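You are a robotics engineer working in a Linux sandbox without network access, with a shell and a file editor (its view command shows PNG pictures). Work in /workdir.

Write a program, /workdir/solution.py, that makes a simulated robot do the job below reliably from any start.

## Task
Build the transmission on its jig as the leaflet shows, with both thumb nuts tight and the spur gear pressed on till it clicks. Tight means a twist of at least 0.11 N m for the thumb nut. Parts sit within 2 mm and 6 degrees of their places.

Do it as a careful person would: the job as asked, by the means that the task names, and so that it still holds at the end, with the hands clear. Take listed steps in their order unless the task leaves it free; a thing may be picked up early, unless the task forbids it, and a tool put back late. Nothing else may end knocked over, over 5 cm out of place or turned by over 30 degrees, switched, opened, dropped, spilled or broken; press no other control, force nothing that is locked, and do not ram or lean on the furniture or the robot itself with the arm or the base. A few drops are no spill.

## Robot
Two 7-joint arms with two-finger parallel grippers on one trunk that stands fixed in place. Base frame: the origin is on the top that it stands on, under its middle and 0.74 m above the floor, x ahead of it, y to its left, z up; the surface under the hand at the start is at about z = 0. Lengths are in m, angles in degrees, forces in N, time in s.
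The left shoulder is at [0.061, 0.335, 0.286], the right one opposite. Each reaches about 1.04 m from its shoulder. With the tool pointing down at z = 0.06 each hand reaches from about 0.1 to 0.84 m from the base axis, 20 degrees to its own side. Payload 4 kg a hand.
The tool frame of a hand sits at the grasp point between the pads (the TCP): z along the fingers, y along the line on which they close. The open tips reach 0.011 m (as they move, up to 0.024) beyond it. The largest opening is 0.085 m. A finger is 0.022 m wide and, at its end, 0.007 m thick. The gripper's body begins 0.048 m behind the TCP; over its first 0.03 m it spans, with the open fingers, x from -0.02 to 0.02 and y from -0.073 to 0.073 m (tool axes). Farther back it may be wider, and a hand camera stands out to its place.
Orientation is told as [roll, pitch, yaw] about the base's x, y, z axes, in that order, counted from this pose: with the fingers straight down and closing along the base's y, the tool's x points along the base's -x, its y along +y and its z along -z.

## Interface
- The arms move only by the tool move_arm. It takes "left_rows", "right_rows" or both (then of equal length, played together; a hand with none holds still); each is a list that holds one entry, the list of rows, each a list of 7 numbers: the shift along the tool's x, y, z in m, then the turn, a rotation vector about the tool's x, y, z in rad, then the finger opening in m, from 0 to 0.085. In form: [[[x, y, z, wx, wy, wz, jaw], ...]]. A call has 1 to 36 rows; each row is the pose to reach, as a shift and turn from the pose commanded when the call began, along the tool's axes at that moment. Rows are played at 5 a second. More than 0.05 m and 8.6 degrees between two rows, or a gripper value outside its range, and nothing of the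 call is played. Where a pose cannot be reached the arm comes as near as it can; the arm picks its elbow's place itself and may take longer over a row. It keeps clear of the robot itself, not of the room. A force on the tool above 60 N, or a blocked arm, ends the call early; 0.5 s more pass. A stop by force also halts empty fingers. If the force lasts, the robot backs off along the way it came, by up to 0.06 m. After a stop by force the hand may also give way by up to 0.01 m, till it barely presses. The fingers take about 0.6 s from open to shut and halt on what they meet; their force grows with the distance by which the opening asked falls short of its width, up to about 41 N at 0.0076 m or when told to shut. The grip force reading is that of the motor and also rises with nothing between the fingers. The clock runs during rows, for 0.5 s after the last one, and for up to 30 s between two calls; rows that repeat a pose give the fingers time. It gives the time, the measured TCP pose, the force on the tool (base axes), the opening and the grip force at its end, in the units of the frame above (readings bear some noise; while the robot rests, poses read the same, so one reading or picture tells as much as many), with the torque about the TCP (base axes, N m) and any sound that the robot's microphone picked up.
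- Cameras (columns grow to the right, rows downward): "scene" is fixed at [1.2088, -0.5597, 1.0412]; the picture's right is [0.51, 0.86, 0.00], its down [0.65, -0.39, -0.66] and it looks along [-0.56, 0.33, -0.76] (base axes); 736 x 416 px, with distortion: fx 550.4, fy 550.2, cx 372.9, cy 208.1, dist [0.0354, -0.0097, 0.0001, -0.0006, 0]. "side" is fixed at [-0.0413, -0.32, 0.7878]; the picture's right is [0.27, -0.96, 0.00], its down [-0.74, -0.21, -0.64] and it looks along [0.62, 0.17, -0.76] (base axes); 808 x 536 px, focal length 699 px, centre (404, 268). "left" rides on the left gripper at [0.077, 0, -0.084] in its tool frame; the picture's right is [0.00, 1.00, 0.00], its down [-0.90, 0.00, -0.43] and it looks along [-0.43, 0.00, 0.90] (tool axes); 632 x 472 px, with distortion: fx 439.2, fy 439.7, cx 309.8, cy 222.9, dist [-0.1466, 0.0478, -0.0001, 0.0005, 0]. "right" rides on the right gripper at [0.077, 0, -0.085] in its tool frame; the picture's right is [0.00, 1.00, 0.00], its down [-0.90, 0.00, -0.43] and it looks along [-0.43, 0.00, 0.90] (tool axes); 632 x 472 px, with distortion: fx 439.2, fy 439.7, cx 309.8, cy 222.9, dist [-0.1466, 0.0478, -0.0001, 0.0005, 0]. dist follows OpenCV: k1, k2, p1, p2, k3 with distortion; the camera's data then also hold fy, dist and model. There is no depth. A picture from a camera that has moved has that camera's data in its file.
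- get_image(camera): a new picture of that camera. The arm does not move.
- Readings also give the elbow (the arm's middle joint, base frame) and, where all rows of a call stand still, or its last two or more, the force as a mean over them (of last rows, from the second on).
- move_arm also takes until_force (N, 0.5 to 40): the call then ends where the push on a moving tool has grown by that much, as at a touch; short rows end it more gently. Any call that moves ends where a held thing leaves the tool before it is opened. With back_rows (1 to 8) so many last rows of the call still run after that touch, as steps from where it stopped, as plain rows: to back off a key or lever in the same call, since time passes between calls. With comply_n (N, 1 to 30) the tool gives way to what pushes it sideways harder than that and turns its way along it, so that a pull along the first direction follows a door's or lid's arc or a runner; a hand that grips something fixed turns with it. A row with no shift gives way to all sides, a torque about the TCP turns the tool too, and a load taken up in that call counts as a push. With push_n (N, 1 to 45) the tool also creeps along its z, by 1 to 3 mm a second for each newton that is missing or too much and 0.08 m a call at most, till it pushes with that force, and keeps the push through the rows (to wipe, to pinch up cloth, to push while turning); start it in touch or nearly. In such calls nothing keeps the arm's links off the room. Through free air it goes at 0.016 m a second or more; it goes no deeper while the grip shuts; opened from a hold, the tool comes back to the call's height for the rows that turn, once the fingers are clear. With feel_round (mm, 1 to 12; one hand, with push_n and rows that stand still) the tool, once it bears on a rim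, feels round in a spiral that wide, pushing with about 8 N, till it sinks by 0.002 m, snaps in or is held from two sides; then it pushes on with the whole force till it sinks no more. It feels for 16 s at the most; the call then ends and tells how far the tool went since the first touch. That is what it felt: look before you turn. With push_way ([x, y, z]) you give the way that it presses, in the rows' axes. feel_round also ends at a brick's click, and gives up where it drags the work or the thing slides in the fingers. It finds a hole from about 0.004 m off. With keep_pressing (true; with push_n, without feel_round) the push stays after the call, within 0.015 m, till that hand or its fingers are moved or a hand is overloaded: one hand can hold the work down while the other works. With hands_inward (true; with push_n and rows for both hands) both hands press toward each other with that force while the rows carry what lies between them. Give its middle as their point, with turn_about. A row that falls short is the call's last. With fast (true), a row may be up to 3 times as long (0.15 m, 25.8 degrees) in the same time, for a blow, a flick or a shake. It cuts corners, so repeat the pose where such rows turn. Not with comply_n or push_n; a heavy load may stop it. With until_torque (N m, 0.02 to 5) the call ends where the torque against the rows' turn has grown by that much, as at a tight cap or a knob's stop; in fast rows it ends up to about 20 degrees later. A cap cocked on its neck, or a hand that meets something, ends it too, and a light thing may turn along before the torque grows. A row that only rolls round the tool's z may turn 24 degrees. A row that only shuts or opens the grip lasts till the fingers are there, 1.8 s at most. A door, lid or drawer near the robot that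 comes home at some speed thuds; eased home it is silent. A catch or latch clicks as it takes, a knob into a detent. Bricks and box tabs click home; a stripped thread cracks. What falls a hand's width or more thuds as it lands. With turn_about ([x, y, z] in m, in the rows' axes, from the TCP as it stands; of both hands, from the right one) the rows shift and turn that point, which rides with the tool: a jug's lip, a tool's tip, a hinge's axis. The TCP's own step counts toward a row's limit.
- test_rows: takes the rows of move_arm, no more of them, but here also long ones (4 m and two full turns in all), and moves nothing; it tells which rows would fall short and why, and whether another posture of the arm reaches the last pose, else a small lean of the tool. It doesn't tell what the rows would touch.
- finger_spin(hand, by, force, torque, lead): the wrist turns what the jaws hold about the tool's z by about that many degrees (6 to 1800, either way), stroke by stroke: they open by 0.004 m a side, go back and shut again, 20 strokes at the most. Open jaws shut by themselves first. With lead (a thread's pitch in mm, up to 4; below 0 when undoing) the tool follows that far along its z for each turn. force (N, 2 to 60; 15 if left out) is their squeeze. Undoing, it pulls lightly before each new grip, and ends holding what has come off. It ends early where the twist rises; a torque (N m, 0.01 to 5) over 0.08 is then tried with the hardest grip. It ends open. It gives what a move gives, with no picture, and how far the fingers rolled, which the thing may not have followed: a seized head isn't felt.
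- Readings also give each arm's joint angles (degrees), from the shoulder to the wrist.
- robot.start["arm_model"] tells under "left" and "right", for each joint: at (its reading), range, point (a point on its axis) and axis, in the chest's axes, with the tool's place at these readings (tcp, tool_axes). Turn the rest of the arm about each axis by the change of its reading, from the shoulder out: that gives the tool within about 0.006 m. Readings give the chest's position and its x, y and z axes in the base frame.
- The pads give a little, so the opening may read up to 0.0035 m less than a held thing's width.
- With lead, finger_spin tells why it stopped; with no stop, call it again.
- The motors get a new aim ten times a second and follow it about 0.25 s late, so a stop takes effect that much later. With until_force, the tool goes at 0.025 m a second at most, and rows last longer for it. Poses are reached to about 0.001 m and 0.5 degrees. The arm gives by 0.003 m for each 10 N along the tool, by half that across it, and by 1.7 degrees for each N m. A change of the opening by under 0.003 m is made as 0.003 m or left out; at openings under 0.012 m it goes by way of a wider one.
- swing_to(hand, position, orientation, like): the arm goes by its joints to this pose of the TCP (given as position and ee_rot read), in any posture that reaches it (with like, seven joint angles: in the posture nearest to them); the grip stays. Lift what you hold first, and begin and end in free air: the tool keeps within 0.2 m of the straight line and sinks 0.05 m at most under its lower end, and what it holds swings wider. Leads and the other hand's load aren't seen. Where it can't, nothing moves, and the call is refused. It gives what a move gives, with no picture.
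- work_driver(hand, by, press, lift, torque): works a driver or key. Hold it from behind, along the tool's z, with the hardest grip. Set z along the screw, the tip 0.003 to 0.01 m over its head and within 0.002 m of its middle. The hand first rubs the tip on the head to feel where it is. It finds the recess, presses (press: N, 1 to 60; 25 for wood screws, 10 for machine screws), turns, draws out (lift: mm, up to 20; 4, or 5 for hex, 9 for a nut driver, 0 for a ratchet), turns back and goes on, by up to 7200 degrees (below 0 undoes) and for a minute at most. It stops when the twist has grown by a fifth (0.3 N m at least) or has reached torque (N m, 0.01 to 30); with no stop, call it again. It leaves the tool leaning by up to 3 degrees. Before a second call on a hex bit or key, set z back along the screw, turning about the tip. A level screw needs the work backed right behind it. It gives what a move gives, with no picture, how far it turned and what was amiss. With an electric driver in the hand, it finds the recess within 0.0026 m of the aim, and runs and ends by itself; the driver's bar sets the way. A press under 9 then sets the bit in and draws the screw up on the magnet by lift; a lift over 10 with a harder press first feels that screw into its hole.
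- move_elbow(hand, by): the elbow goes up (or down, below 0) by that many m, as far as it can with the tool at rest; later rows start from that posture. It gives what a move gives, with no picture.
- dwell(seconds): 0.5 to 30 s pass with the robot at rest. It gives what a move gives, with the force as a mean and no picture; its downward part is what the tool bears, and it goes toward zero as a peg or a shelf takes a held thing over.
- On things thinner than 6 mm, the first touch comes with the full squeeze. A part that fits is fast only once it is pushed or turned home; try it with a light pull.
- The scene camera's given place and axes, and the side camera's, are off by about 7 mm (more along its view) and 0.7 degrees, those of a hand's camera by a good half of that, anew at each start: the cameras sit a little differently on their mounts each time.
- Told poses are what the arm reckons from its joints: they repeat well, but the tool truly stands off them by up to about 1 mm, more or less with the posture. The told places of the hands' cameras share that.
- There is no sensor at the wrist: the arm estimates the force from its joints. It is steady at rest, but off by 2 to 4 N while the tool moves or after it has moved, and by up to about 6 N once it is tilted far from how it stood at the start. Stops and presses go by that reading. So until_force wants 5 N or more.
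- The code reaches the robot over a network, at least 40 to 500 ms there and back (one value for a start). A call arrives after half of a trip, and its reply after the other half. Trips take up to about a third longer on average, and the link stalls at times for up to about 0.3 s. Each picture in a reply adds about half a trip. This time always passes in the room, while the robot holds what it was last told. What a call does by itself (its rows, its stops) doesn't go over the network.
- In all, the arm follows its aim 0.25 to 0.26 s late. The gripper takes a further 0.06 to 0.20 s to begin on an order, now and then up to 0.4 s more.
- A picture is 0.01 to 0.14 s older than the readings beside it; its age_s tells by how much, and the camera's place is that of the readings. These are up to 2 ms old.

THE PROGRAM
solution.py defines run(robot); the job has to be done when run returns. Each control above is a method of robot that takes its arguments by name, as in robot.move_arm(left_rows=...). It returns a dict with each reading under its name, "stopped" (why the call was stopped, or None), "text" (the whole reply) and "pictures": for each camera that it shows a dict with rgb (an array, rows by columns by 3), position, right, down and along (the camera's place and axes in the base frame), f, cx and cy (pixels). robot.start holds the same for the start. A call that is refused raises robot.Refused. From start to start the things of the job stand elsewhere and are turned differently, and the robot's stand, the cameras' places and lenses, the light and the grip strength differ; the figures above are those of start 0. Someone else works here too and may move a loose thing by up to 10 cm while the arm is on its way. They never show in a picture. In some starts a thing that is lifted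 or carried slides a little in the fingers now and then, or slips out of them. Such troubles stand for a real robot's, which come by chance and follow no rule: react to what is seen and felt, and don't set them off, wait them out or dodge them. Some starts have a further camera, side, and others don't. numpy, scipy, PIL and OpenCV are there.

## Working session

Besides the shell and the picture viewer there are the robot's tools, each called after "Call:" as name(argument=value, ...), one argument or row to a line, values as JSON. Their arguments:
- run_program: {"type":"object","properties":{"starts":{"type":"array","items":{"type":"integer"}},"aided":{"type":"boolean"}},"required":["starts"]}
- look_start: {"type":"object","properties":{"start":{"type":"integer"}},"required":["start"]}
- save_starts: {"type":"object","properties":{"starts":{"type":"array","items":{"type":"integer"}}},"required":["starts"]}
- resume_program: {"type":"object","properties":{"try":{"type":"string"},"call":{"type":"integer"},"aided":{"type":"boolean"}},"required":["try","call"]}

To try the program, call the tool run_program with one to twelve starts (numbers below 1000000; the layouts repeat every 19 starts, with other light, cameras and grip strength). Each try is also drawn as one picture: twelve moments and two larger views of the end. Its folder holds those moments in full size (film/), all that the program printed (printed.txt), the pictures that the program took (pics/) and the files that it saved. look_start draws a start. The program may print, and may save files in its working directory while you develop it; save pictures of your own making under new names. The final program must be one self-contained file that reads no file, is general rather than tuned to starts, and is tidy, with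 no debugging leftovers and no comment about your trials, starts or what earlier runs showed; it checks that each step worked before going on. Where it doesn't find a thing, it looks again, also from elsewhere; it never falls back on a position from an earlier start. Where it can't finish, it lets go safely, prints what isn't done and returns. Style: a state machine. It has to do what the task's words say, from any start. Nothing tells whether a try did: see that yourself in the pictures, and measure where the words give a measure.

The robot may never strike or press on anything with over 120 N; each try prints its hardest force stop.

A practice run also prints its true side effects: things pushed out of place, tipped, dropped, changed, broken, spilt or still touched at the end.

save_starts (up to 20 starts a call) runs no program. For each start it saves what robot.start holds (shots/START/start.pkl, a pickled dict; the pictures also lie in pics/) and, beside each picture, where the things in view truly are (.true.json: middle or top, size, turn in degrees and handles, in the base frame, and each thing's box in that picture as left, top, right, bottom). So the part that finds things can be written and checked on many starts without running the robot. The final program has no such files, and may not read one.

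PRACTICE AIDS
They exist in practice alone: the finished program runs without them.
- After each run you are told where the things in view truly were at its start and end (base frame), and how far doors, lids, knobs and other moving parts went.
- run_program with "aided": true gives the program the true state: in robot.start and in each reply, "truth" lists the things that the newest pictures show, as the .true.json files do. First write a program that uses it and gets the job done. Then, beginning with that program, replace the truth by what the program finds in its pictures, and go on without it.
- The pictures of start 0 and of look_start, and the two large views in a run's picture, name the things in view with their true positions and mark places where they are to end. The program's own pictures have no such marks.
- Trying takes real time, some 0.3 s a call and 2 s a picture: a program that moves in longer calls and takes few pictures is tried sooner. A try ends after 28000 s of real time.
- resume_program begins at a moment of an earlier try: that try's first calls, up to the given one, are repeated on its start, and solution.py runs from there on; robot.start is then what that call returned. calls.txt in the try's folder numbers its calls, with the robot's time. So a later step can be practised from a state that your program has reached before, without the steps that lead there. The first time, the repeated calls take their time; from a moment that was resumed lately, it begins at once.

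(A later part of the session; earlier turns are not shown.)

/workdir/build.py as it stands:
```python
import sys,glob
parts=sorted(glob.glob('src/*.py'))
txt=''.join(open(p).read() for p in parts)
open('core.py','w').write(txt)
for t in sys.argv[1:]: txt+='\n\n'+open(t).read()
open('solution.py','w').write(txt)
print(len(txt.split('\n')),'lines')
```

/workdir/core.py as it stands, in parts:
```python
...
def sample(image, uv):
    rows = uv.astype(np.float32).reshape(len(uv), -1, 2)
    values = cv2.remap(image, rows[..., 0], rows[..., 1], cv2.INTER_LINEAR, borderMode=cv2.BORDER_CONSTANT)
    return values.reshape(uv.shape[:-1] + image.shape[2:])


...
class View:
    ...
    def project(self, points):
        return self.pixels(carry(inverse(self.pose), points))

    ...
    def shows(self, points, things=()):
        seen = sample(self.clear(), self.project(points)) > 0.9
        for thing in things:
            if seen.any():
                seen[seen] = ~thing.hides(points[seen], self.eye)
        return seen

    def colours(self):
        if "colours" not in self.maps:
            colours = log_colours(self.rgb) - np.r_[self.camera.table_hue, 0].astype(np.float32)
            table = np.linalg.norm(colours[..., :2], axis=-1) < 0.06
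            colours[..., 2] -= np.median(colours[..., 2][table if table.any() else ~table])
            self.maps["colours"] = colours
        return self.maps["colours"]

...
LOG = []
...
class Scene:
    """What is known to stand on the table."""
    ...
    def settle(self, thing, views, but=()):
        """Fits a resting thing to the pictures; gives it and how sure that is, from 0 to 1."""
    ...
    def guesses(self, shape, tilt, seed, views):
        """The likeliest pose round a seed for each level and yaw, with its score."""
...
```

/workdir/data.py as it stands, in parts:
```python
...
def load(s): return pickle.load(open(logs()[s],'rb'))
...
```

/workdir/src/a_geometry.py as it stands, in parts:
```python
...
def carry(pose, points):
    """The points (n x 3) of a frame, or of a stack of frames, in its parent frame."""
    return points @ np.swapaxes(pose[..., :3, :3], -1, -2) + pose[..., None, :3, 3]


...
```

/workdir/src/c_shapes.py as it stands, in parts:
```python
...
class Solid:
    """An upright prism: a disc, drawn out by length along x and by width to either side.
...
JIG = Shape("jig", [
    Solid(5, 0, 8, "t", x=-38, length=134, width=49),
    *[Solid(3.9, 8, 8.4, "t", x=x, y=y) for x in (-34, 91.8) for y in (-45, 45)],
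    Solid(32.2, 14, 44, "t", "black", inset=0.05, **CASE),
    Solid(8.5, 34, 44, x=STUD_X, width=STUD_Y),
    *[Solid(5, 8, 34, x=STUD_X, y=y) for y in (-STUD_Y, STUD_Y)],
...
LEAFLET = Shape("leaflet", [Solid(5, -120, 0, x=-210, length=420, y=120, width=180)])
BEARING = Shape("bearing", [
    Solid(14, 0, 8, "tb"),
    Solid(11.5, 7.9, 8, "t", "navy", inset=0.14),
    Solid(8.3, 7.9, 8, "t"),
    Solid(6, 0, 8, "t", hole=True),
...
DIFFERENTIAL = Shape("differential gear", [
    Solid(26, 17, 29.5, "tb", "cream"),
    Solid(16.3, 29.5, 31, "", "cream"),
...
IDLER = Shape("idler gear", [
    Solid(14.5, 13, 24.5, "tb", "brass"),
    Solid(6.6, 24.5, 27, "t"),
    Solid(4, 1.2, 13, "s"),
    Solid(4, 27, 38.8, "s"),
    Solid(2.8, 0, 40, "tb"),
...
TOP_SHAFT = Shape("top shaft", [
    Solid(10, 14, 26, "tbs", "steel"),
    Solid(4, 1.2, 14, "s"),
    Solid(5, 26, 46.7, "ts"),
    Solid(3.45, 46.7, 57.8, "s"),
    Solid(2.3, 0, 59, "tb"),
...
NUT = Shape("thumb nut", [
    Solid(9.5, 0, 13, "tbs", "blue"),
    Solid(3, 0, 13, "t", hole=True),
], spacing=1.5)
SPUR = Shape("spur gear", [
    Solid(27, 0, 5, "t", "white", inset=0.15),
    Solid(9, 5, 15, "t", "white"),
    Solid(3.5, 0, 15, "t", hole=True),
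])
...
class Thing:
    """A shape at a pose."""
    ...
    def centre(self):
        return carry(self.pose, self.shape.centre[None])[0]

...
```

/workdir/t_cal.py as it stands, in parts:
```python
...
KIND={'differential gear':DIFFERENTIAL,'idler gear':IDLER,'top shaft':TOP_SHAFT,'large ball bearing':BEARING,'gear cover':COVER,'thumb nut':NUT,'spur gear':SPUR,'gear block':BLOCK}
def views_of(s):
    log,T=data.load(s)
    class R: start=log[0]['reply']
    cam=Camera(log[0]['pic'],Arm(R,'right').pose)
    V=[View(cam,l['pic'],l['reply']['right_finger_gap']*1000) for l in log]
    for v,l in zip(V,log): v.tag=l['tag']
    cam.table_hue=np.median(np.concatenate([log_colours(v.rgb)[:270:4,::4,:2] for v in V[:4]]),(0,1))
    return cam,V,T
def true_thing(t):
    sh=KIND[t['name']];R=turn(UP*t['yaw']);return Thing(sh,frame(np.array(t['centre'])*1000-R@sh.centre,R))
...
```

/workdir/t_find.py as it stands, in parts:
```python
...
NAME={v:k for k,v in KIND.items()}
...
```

View /workdir/v/a.png

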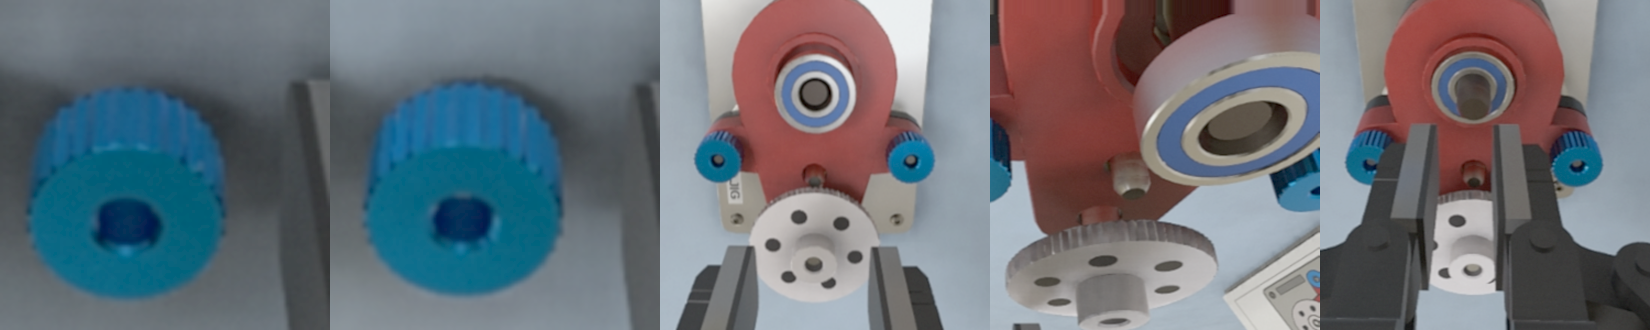

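```bash
cd /workdir; python3 - <<'E'
p='src/c_shapes.py';s=open(p).read()
s=s.replace('''    Solid(14, 0, 8, "tb"),
    Solid(11.5, 7.9, 8, "t", "navy", inset=0.14),
    Solid(8.3, 7.9, 8, "t"),''','''    Solid(13.9, 0, 8, "tb"),
    Solid(11.7, 7.9, 8, "t", "navy", inset=0.15),
    Solid(8.2, 7.9, 8, "t"),''')
s=s.replace('''    Solid(9.5, 0, 13, "tbs", "blue"),
    Solid(3, 0, 13, "t", hole=True),''','''    Solid(9.2, 3, 13, "tbs", "blue"),
    Solid(6, 0, 3),
    Solid(2.9, 0, 13, "t", hole=True),''')
s=s.replace('Solid(27, 0, 5,','Solid(26.7, 0, 5,').replace('Solid(10, 14, 26, "tbs"','Solid(10.4, 14, 26, "tbs"').replace('Solid(26, 17, 29.5','Solid(25.8, 17, 29.5')
open(p,'w').write(s)
E
python3 build.py; OMP_NUM_THREADS=1 python3 t_edge.py | grep -E "^(thumb|top s|spur)"; cat > t_dbg.py <<'E'
from t_find import *
SH={v.name:v for v in list(KIND.values())+[JIG,LEAFLET]}
def scene(s,skip=()):
    cam,V,T=views_of(s);th,cam.error=pickle.load(open(f'v/scene{s}.pkl','rb'));sc=Scene();sc.things=[Thing(SH[n],p) for n,p in th if SH[n] not in skip];return cam,V,T,sc
if __name__=='__main__':
  for s,sh in ((0,TOP_SHAFT),(2,TOP_SHAFT),(7,SPUR),(9,IDLER)):
    cam,V,T,sc=scene(s,[sh]);t=true_thing([t for t in T if t['name']==NAME[sh]][0])
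    seeds=sc.seeds(sh,V[:9],30);print(s,t.centre,len(seeds),np.round([np.linalg.norm((x-t.centre)[:2]) for x in seeds]))
    vs=[v for v in V[:9] if v.shows(t.centre[None])[0]];th,q=sc.settle(t,vs);print(q,core.LOG[-1],th.centre,len(vs))
    print([(round(g,2),x.centre) for g,x in sc.guesses(sh,0,t.centre*[1,1,0],vs[:4])])
    print([np.median(sample(v.colours(),v.project(carry(t.pose,sh.spots))),0) for v in vs])
E
python3 t_dbg.py
```

```text
774 lines
spur gea  0t r26.70 | n 1926 dr -0.11 iqr 0.18 con 45.2 match 1.00 | n  960 dr -0.14 iqr 0.11 con 39.9 match 1.00 
spur gea  1t r 9.00 | n  668 dr -0.12 iqr 0.46 con 29.8 match 0.87 | n  336 dr -0.11 iqr 0.47 con 21.6 match 0.86 
spur gea  2t r 3.50 | n  333 dr -0.10 iqr 0.42 con 80.6 match 1.00 | n  168 dr  0.02 iqr 0.49 con 63.2 match 1.00 
thumb nu  0b r 9.20 | n 2049 dr -0.32 iqr 0.39 con 20.6 match 0.88 | n  767 dr -0.22 iqr 0.22 con 14.9 match 0.93 
thumb nu  0s r 9.20 | n  931 dr -0.01 iqr 0.26 con 28.7 match 0.98 | n  360 dr -0.06 iqr 0.18 con 20.2 match 1.00 
thumb nu  0t r 9.20 | n 3617 dr -0.17 iqr 0.30 con 29.6 match 0.93 | n 1434 dr -0.17 iqr 0.22 con 23.8 match 0.97 
thumb nu  2t r 2.90 | n 1365 dr -0.19 iqr 0.51 con 36.3 match 0.95 | n  532 dr -0.13 iqr 0.55 con 24.8 match 0.94 
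top shaf  0b r10.40 | n  855 dr  0.04 iqr 0.42 con 19.5 match 0.87 | n  585 dr  0.07 iqr 0.48 con 12.1 match 0.82 
top shaf  0s r10.40 | n  476 dr  0.16 iqr 0.26 con 33.1 match 0.90 | n  322 dr  0.21 iqr 0.20 con 22.1 match 0.94 
top shaf  0t r10.40 | n 1361 dr -0.32 iqr 0.87 con 22.2 match 0.70 | n  982 dr -0.13 iqr 0.75 con 16.8 match 0.67 
top shaf  1s r 4.00 | n   52 dr -0.24 iqr 1.04 con  8.8 match 0.63 
top shaf  2s r 5.00 | n  884 dr -0.09 iqr 0.48 con 17.7 match 0.86 | n  598 dr -0.06 iqr 0.30 con 16.6 match 0.85 
top shaf  2t r 5.00 | n  581 dr -0.32 iqr 0.79 con 16.7 match 0.69 | n  419 dr -0.34 iqr 0.66 con 14.7 match 0.63 
top shaf  3s r 3.45 | n  400 dr -0.09 iqr 0.35 con 20.2 match 0.88 | n  274 dr -0.04 iqr 0.39 con 16.3 match 0.84 
top shaf  4b r 2.30 | n   85 dr  0.19 iqr 0.69 con 10.9 match 0.78 | n   20 dr  0.14 iqr 0.79 con  6.0 match 0.45 
top shaf  4t r 2.30 | n  497 dr -0.15 iqr 0.43 con 20.0 match 0.88 | n  370 dr -0.18 iqr 0.34 con 18.9 match 0.83 
0 [ 456. -184.   30.] 30 [315. 149. 189. 333. 176. 133. 154. 162. 160. 324. 202.  85. 115. 297. 306. 148.  96. 506. 146. 168. 142. 163. 135.  86. 161. 183. 129. 204. 342. 126.]
0.8106194690265487 (np.float64(0.8106194690265487), np.float64(0.46291033597367137), np.float32(0.682736)) [ 455.13 -183.36   29.59] 4
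[(np.float64(1.53), array([ 456. , -184. ,   29.5]))]
[array([ 0.06, -0.09, -0.52], dtype=float32), array([ 0.11, -0.13, -0.42], dtype=float32), array([ 0.09, -0.14, -0.59], dtype=float32), array([ 0.07, -0.11, -0.5 ], dtype=float32)]
2 [242. -79.  30.] 30 [622. 341. 334. 314. 635. 617. 321. 641. 601. 295. 354. 254. 275. 256. 627. 274. 301. 361. 301. 622. 321. 233. 281. 340. 349. 245. 648. 440. 236. 422.]
0.6391752577319587 (np.float64(0.6391752577319587), np.float64(0.6537859902946397), np.float32(0.93236244)) [241.99 -79.53  29.97] 1
[(np.float64(2.11), array([242. , -79. ,  29.5]))]
[array([ 0.11, -0.11,  0.06], dtype=float32)]
7 [ 501. -208.    8.] 30 [545. 469. 472. 476. 466. 555. 514. 534.   9. 497. 481. 525. 137. 465. 608. 533.  19. 196. 515. 536.  23. 176.  97. 476. 121. 191. 459. 180. 590.  28.]
0.9528795811518325 (np.float64(0.9528795811518325), np.float64(0.8406963960777794), np.float32(0.7543646)) [ 500.72 -209.3     7.64] 5
[(np.float64(2.45), array([ 501. , -209.5,    7.5]))]
[array([ 0.13, -0.08,  0.29], dtype=float32), array([ 0.14, -0.09,  0.24], dtype=float32), array([ 0.13, -0.08,  0.34], dtype=float32), array([ 0.14, -0.09,  0.26], dtype=float32), array([ 0.14, -0.09,  0.23], dtype=float32)]
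9 [ 263. -157.   20.] 17 [  1. 204. 190.  19. 177. 216.  19. 162.  21.  21. 190. 218. 229. 205. 175. 153. 204.]
0.7394366197183099 (np.float64(0.7394366197183099), np.float64(0.8165023681962079), np.float32(0.92247593)) [ 264.16 -157.27   20.02] 1
[(np.float64(2.54), array([ 264.5, -157. ,   20. ]))]
[array([ 0.19, -0.53,  0.33], dtype=float32)]
```

```bash
cd /workdir && ls && wc -l src/*.py && cat build.py && cat src/a_geometry.py src/b_arm.py
```

```text
ba.py
ba9.pkl
build.py
cal.pkl
col.pkl
core.py
data.py
dev
geo.py
lib0.py
mont.py
pics
runs
shots
solution.py
src
start0
starts.txt
t1.py
t2.py
t3.py
t_cal.py
t_col.py
t_dbg.py
t_edge.py
t_find.py
v
   75 src/a_geometry.py
  120 src/b_arm.py
  214 src/c_shapes.py
  203 src/d_vision.py
  161 src/e_scene.py
  773 total
import sys,glob
parts=sorted(glob.glob('src/*.py'))
txt=''.join(open(p).read() for p in parts)
open('core.py','w').write(txt)
for t in sys.argv[1:]: txt+='\n\n'+open(t).read()
open('solution.py','w').write(txt)
print(len(txt.split('\n')),'lines')
"""Builds the transmission on its jig with the right arm and its hand camera.

Lengths are in mm, angles in degrees; poses are 4 x 4 matrices in the base frame.
"""
from dataclasses import dataclass, field

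import cv2
import numpy as np
from scipy.ndimage import gaussian_filter1d, maximum_filter
from scipy.optimize import least_squares
from scipy.spatial.transform import Rotation

# ---------------------------------------------------------------- geometry

UP = np.array([0.0, 0.0, 1.0])
FINGERS_DOWN = np.diag([-1.0, 1.0, -1.0])


def unit(v):
    return v / np.maximum(np.linalg.norm(v, axis=-1, keepdims=True), 1e-9)


def turn(vector):
    return Rotation.from_rotvec(vector, degrees=True).as_matrix()


def frame(position=(0, 0, 0), axes=np.eye(3)):
    position = np.asarray(position, float)
    pose = np.zeros(np.broadcast_shapes(position.shape[:-1], axes.shape[:-2]) + (4, 4))
    pose[..., :3, :3], pose[..., :3, 3], pose[..., 3, 3] = axes, position, 1
    return pose


def flat(x=0, y=0, z=0, yaw=0):
    return frame((x, y, z), turn(UP * yaw))


def inverse(pose):
    return np.linalg.inv(pose)


def carry(pose, points):
    """The points (n x 3) of a frame, or of a stack of frames, in its parent frame."""
    return points @ np.swapaxes(pose[..., :3, :3], -1, -2) + pose[..., None, :3, 3]


def angle_between(a, b):
    return np.degrees(np.arccos(np.clip(np.sum(unit(a) * unit(b), -1), -1, 1)))


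def swing(a, b):
    """The shortest rotation vector that takes direction a to direction b."""
    return unit(np.cross(a, b)) * angle_between(a, b)


def heading(v):
    return np.degrees(np.arctan2(v[..., 1], v[..., 0]))


def wrap(angle):
    return (angle + 180) % 360 - 180


def tool_pose(stance):
    """A stance is x, y, z, the lean about x and y, and the yaw of the tool."""
    stance = np.asarray(stance, float)
    lean = turn(stance[..., 3:6] * [1, 1, 0])
    return frame(stance[..., :3], lean @ turn(stance[..., 5:6] * UP) @ FINGERS_DOWN)


def stance_of(pose):
    lean = swing(-UP, pose[:3, 2])
    yaw = heading((turn(-lean) @ pose[:3, :3] @ FINGERS_DOWN)[:, 0])
    return np.r_[pose[:3, 3], lean[:2], yaw]


# ---------------------------------------------------------------- the arm

SHOULDER = np.array([60.0, -335.0, 286.0])
UPPER_ARM, FOREARM, HAND = 421.0, 314.0, 310.0
HOME = np.array([420.0, -200.0, 280.0, 0.0, 0.0, 0.0])
HOME_JOINTS = [-10, 25, -30, 90, 15, 75, 140]
OPEN = 85.0


class Trouble(Exception):
    """A step did not go as planned."""


def overhang(gap):
    """How far the finger tips reach beyond the TCP at this opening."""
    return np.sqrt(56.0 ** 2 - (gap / 2 - 6.3) ** 2) - 31.7


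def posture(poses):
    """Stretch, forearm twist, wrist bend and wrist roll at tool poses, with the elbow up."""
    x, y, z, tcp = (poses[..., :3, k] for k in range(4))
    span = tcp - HAND * z - SHOULDER
    stretch = np.linalg.norm(span, axis=-1, keepdims=True)
    out = span / stretch
    along = (UPPER_ARM ** 2 - FOREARM ** 2 + stretch ** 2) / (2 * stretch)
    rise = np.sqrt(np.maximum(UPPER_ARM ** 2 - along ** 2, 0))
    forearm = unit(span - along * out - rise * unit(UP - out * out[..., 2:]))
    twist = angle_between(np.cross(UP, out), np.cross(forearm, z))
    roll = np.degrees(np.arctan2(np.sum(forearm * y, -1), np.sum(forearm * x, -1)))
    return stretch[..., 0], twist, angle_between(forearm, z), roll


def in_reach(poses, spare=0.0):
    """Whether the arm reaches these poses; spare (0 to 1) keeps it off its limits."""
    stretch, twist, bend, roll = posture(poses)
    return ((stretch > 265 + 20 * spare) & (stretch < 722 - 10 * spare) & (twist < 140 - 20 * spare)
            & (bend > 8 + 7 * spare) & (bend < 114 - 6 * spare) & (np.abs(roll) < 180 - 22 * spare))


def between(stances, step=40.0, lean=7.5):
    """Stances along straight legs through the given ones, close enough to be rows."""
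    path = []
    for a, b in zip(stances[:-1], stances[1:]):
        d = b - a
        count = max(np.linalg.norm(d[:3]) / step, np.linalg.norm(d[3:]) / lean, 1)
        path += list(np.linspace(a, b, int(np.ceil(count - 1e-6)) + 1)[1:])


class Arm:
    """One arm, commanded in the base frame."""

    def __init__(self, robot, side):
        self.robot, self.side = robot, side
        self.reply = robot.start
        self.aim = self.pose
        self.jaw = min(self.gap, OPEN)

    def reading(self, name):
        return np.array(self.reply[f"{self.side}_{name}"], float)

    @property
    def pose(self):
        axes = Rotation.from_euler("xyz", self.reading("ee_rot"), degrees=True).as_matrix()
        return frame(self.reading("position") * 1000, axes @ FINGERS_DOWN)

    @property
    def gap(self):
        return float(self.reading("finger_gap")) * 1000

    @property
    def force(self):
        return self.reading("ft_force")

    @property
    def roll(self):
        return self.reading("joint angles")[6]

    def rows(self, poses, jaw):
        steps = inverse(self.aim) @ poses
        turns = Rotation.from_matrix(steps[:, :3, :3]).as_rotvec()
        for k in range(1, len(turns)):
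            if np.linalg.norm(turns[k] - turns[k - 1]) > np.pi:
                turns[k] -= 2 * np.pi * unit(turns[k])
        return np.c_[steps[:, :3, 3] / 1000, turns, np.full(len(poses), jaw / 1000)].tolist()

    def play(self, poses, jaw=None, **options):
        """Moves through the poses; tells whether the last one was reached."""
        self.jaw = self.jaw if jaw is None else float(np.clip(jaw, 0, OPEN))
        for first in range(0, len(poses), 20):
            leg, start = poses[first:first + 20], self.aim
            rows = {f"{self.side}_rows": [self.rows(leg, self.jaw)]}
            self.reply = self.robot.move_arm(**rows, **options)
            self.aim = leg[-1]
            if self.reply["stopped"] or "out of reach" in self.reply["text"]:
                self.aim = self.pose
                if "on the row's line" in self.reply["text"]:
                    way = unit(leg[-1][:3, 3] - start[:3, 3])
                    gone = way @ (self.pose[:3, 3] - start[:3, 3])
                    self.aim = frame(start[:3, 3] + gone * way, start[:3, :3])
                return False
        return True

    def move(self, goal, jaw=None, step=40.0, **options):
        """Moves straight to a pose, turning the short way."""
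        start, end = stance_of(self.aim), stance_of(goal)
        end[5] = start[5] + wrap(end[5] - start[5])
        return self.play(tool_pose(between([start, end], step)), jaw, **options)

    def shift(self, by, **options):
        return self.move(frame(by) @ self.aim, **options)

    def set_jaw(self, jaw):
        self.play(self.aim[None], jaw)

    def call(self, control, **arguments):
        self.reply = getattr(self.robot, control)(hand=self.side, **arguments)
        self.aim = self.pose
```

```bash
cd /workdir && cat src/c_shapes.py
```

```text
# ---------------------------------------------------------------- shapes


@dataclass
class Solid:
    """An upright prism: a disc, drawn out by length along x and by width to either side.

    edges names those that show in pictures: t the top rim, b the bottom rim, s the sides.
    """
    r: float
    z0: float
    z1: float
    edges: str = ""
    paint: str = ""
    x: float = 0.0
    y: float = 0.0
    length: float = 0.0
    width: float = 0.0
    taper: float = 0.0
    hole: bool = False
    inset: float = 0.25

    def distance(self, p):
        along, across = p[..., 0] - self.x, np.maximum(np.abs(p[..., 1] - self.y) - self.width, 0)
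        slope = self.taper / self.length if self.taper else 0.0
        s = np.clip(along - across * slope / np.sqrt(1 - slope ** 2), 0, self.length)
        side = np.hypot(along - s, across) - self.r + s * slope
        end = np.maximum(self.z0 - p[..., 2], p[..., 2] - self.z1) - 0.5 * self.hole
        return np.where((side > 0) & (end > 0), np.hypot(side, end), np.maximum(side, end))

    def rim(self, z, inset=0.0, spacing=2.0):
        """Points and tangents round the outline at height z."""
        angle = np.radians(np.arange(0.5, 361))
        out = np.c_[np.cos(angle), np.sin(angle)]
        far = self.length * out[:, :1] > self.taper
        outline = (out * (self.r - self.taper * far - inset) + [self.x, self.y]
                   + np.c_[far * self.length, np.sign(out[:, 1]) * self.width])
        run = np.r_[0, np.cumsum(np.linalg.norm(np.diff(outline, axis=0), axis=1))]
        at = np.linspace(0, run[-1], max(14, int(run[-1] / spacing)), endpoint=False)
        here, ahead = (np.c_[np.interp(s, run, outline[:, 0]), np.interp(s, run, outline[:, 1]), 0 * s + z]
                       for s in (at, at + 0.05))
        return here, unit(ahead - here)


class Shape:
    """A rigid thing as a list of solids and holes, with its edges and painted spots."""

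    def __init__(self, name, solids, spacing=2.0):
        self.name, self.solids = name, solids
        rims, spots = [], []
        for k, s in enumerate(solids):
            for letter, z, up in (("t", s.z1, 1), ("b", s.z0, -1)):
                if letter in s.edges:
                    points, tangents = s.rim(z, spacing=spacing)
                    beside = points + np.cross(tangents, UP) - up * UP
                    keep = s.hole | (self.distance(beside) > 0) | (s.z1 - s.z0 < 1)
                    rims.append((points[keep], tangents[keep], np.full(keep.sum(), k)))
            if s.paint:
                for z, inset in ((s.z0, s.inset), (s.z1, s.inset), ((s.z0 + s.z1) / 2, 0)):
                    points = s.rim(z, inset * s.r, 3 * spacing)[0]
                    spots += [(p, s.paint) for p in points[np.abs(self.distance(points)) < 0.3]]
        if rims:
            self.points, self.tangents, self.source = map(np.concatenate, zip(*rims))
            self.spots, self.paints = map(np.array, zip(*spots))
        self.hull = np.concatenate([s.rim(z, spacing=5.0)[0] for s in solids if not s.hole for z in (s.z0, s.z1)])
        self.centre = (self.hull.min(0) + self.hull.max(0)) / 2
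        self.radius = np.linalg.norm(self.hull - self.centre, axis=1).max()

    def distance(self, p):
        d = np.full(p.shape[:-1], np.inf)
        for s in self.solids:
            d = np.maximum(d, -s.distance(p)) if s.hole else np.minimum(d, s.distance(p))
        return d

    def edges(self, eye):
        """The rims, and the sides of the round solids as they show from the eye."""
        points, tangents, source = [self.points], [self.tangents], [self.source]
        for k, s in enumerate(self.solids):
            if "s" in s.edges:
                toward = eye - [s.x, s.y, eye[2]]
                half = np.degrees(np.arccos(min(1, s.r / max(np.linalg.norm(toward), 1e-6))))
                heights = np.arange(s.z0 + 1.5, s.z1 - 1, 1.5)[:, None]
                steep = np.linalg.norm(toward) < 0.2 * abs(eye[2] - s.z1)
                for side in () if steep else (-half, half):
                    points.append([s.x, s.y, 0] + s.r * turn(UP * side) @ unit(toward) + heights * UP)
                    tangents.append(np.ones_like(heights) * UP)
                    source.append(np.full(len(heights), k + 100))
        return np.concatenate(points), np.concatenate(tangents), np.concatenate(source)

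    def hides(self, points, eye):
        """Which of the points this shape hides from the eye; both in its own frame."""
        rays = unit(eye - points)
        nearest = np.sum((self.centre - points) * rays, -1)
        passing = np.linalg.norm(points + nearest[:, None] * rays - self.centre, axis=1) < self.radius
        steps = np.maximum(nearest[passing, None] - self.radius, 1) + np.arange(0, 2 * self.radius, 2.5)
        hidden = np.zeros(len(points), bool)
        trail = points[passing, None] + steps[..., None] * rays[passing, None]
        hidden[passing] = (self.distance(trail) < -0.2).any(axis=1)
        return hidden


IDLER_X, TOP_X, STUD_X, STUD_Y = 40.8, 65.6, 30.0, 38.0
CASE = dict(length=TOP_X, taper=14.4)

JIG = Shape("jig", [
    Solid(5, 0, 8, "t", x=-38, length=134, width=49),
    *[Solid(3.9, 8, 8.4, "t", x=x, y=y) for x in (-34, 91.8) for y in (-45, 45)],
    Solid(32.2, 14, 44, "t", "black", inset=0.05, **CASE),
    Solid(8.5, 34, 44, x=STUD_X, width=STUD_Y),
    *[Solid(5, 8, 34, x=STUD_X, y=y) for y in (-STUD_Y, STUD_Y)],
    *[Solid(2.5, 44, 69, "s", x=STUD_X, y=y) for y in (-STUD_Y, STUD_Y)],
    Solid(28.9, 34, 44, hole=True, **CASE),
    Solid(14.6, 29, 34, "t", hole=True),
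    Solid(8.1, 14, 29, "t", hole=True),
    *[Solid(4.3, 26, 34, "t", x=x, hole=True) for x in (IDLER_X, TOP_X)],
], spacing=3.0)
BLOCK = Shape("gear block", [Solid(2, 0, 22, "t", "wood", x=-83, length=166, width=30, inset=3)], spacing=5.0)
LEAFLET = Shape("leaflet", [Solid(5, -120, 0, x=-210, length=420, y=120, width=180)])

BEARING = Shape("bearing", [
    Solid(13.9, 0, 8, "tb"),
    Solid(11.7, 7.9, 8, "t", "navy", inset=0.15),
    Solid(8.2, 7.9, 8, "t"),
    Solid(6, 0, 8, "t", hole=True),
], spacing=1.5)
DIFFERENTIAL = Shape("differential gear", [
    Solid(25.8, 17, 29.5, "tb", "cream"),
    Solid(16.3, 29.5, 31, "", "cream"),
    Solid(5.6, 1.5, 17, "s"),
    Solid(5.6, 31, 56.5, "s", "black"),
    Solid(4.2, 0, 58, "tb"),
])
IDLER = Shape("idler gear", [
    Solid(14.5, 13, 24.5, "tb", "brass"),
    Solid(6.6, 24.5, 27, "t"),
    Solid(4, 1.2, 13, "s"),
    Solid(4, 27, 38.8, "s"),
    Solid(2.8, 0, 40, "tb"),
], spacing=1.5)
TOP_SHAFT = Shape("top shaft", [
    Solid(10.4, 14, 26, "tbs", "steel"),
    Solid(4, 1.2, 14, "s"),
    Solid(5, 26, 46.7, "ts"),
    Solid(3.45, 46.7, 57.8, "s"),
    Solid(2.3, 0, 59, "tb"),
], spacing=1.5)
COVER = Shape("cover", [
    Solid(32.2, 0, 14, "t", "red", **CASE),
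    Solid(8.5, 0, 14, "", "red", x=STUD_X, width=STUD_Y),
    Solid(17.5, 14, 18.6, "t"),
    Solid(14.2, 14, 18.6, "t", hole=True),
    Solid(7.05, 0, 14, "t", hole=True),
    Solid(4.57, 0, 14, "t", x=IDLER_X, hole=True),
    Solid(5.63, 0, 14, "t", x=TOP_X, hole=True),
    *[Solid(3.05, 0, 14, "t", x=STUD_X, y=y, hole=True) for y in (-STUD_Y, STUD_Y)],
])
NUT = Shape("thumb nut", [
    Solid(9.2, 3, 13, "tbs", "blue"),
    Solid(6, 0, 3),
    Solid(2.9, 0, 13, "t", hole=True),
], spacing=1.5)
SPUR = Shape("spur gear", [
    Solid(26.7, 0, 5, "t", "white", inset=0.15),
    Solid(9, 5, 15, "t", "white"),
    Solid(3.5, 0, 15, "t", hole=True),
])


def box_points(x, y, z, spacing):
    """Points on the faces of a box given by three ranges; the first eight are its corners."""
    corners = np.stack(np.meshgrid(x, y, z), -1).reshape(-1, 3)
    ticks = [np.linspace(*r, int(np.ceil(abs(r[1] - r[0]) / spacing)) + 1) for r in (x, y, z)]
    grid = np.stack(np.meshgrid(*ticks), -1).reshape(-1, 3)
    return np.r_[corners, grid[np.isin(grid, corners).any(1) & ~np.isin(grid, corners).all(1)]]


def finger_boxes(gap):
    """The pads and links of both fingers, in the tool frame."""
    tip, inner = overhang(gap), gap / 2
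    pieces = [((-11, 11), (inner, inner + 7.5), (tip - 38, tip), 4),
              ((-13, 13), (inner + 7, inner + 15), (tip - 42, tip - 15), 7),
              ((-19, 19), (inner * 0.6, inner + 31), (-78, tip - 42), 13)]
    return [box_points(x, side * np.array(y), z, spacing) for x, y, z, spacing in pieces for side in (-1, 1)]


def hand_points(gap):
    body = box_points((-38, 38), (-48, 48), (-150, -70), 20)
    camera = box_points((40, 105), (-28, 28), (-125, -72), 14)
    wrist = box_points((-45, 45), (-45, 45), (-340, -150), 32)
    return np.concatenate(finger_boxes(gap) + [body, camera, wrist])


@dataclass(eq=False)
class Thing:
    """A shape at a pose."""
    shape: Shape
    pose: np.ndarray

    @property
    def centre(self):
        return carry(self.pose, self.shape.centre[None])[0]

    @property
    def tilt(self):
        return angle_between(self.pose[:3, 2], UP)

    def distance(self, points):
        return self.shape.distance(carry(inverse(self.pose), points))

    def hides(self, points, eye):
        local = carry(inverse(self.pose), np.r_[points, [eye]])
        return self.shape.hides(local[:-1], local[-1])
```

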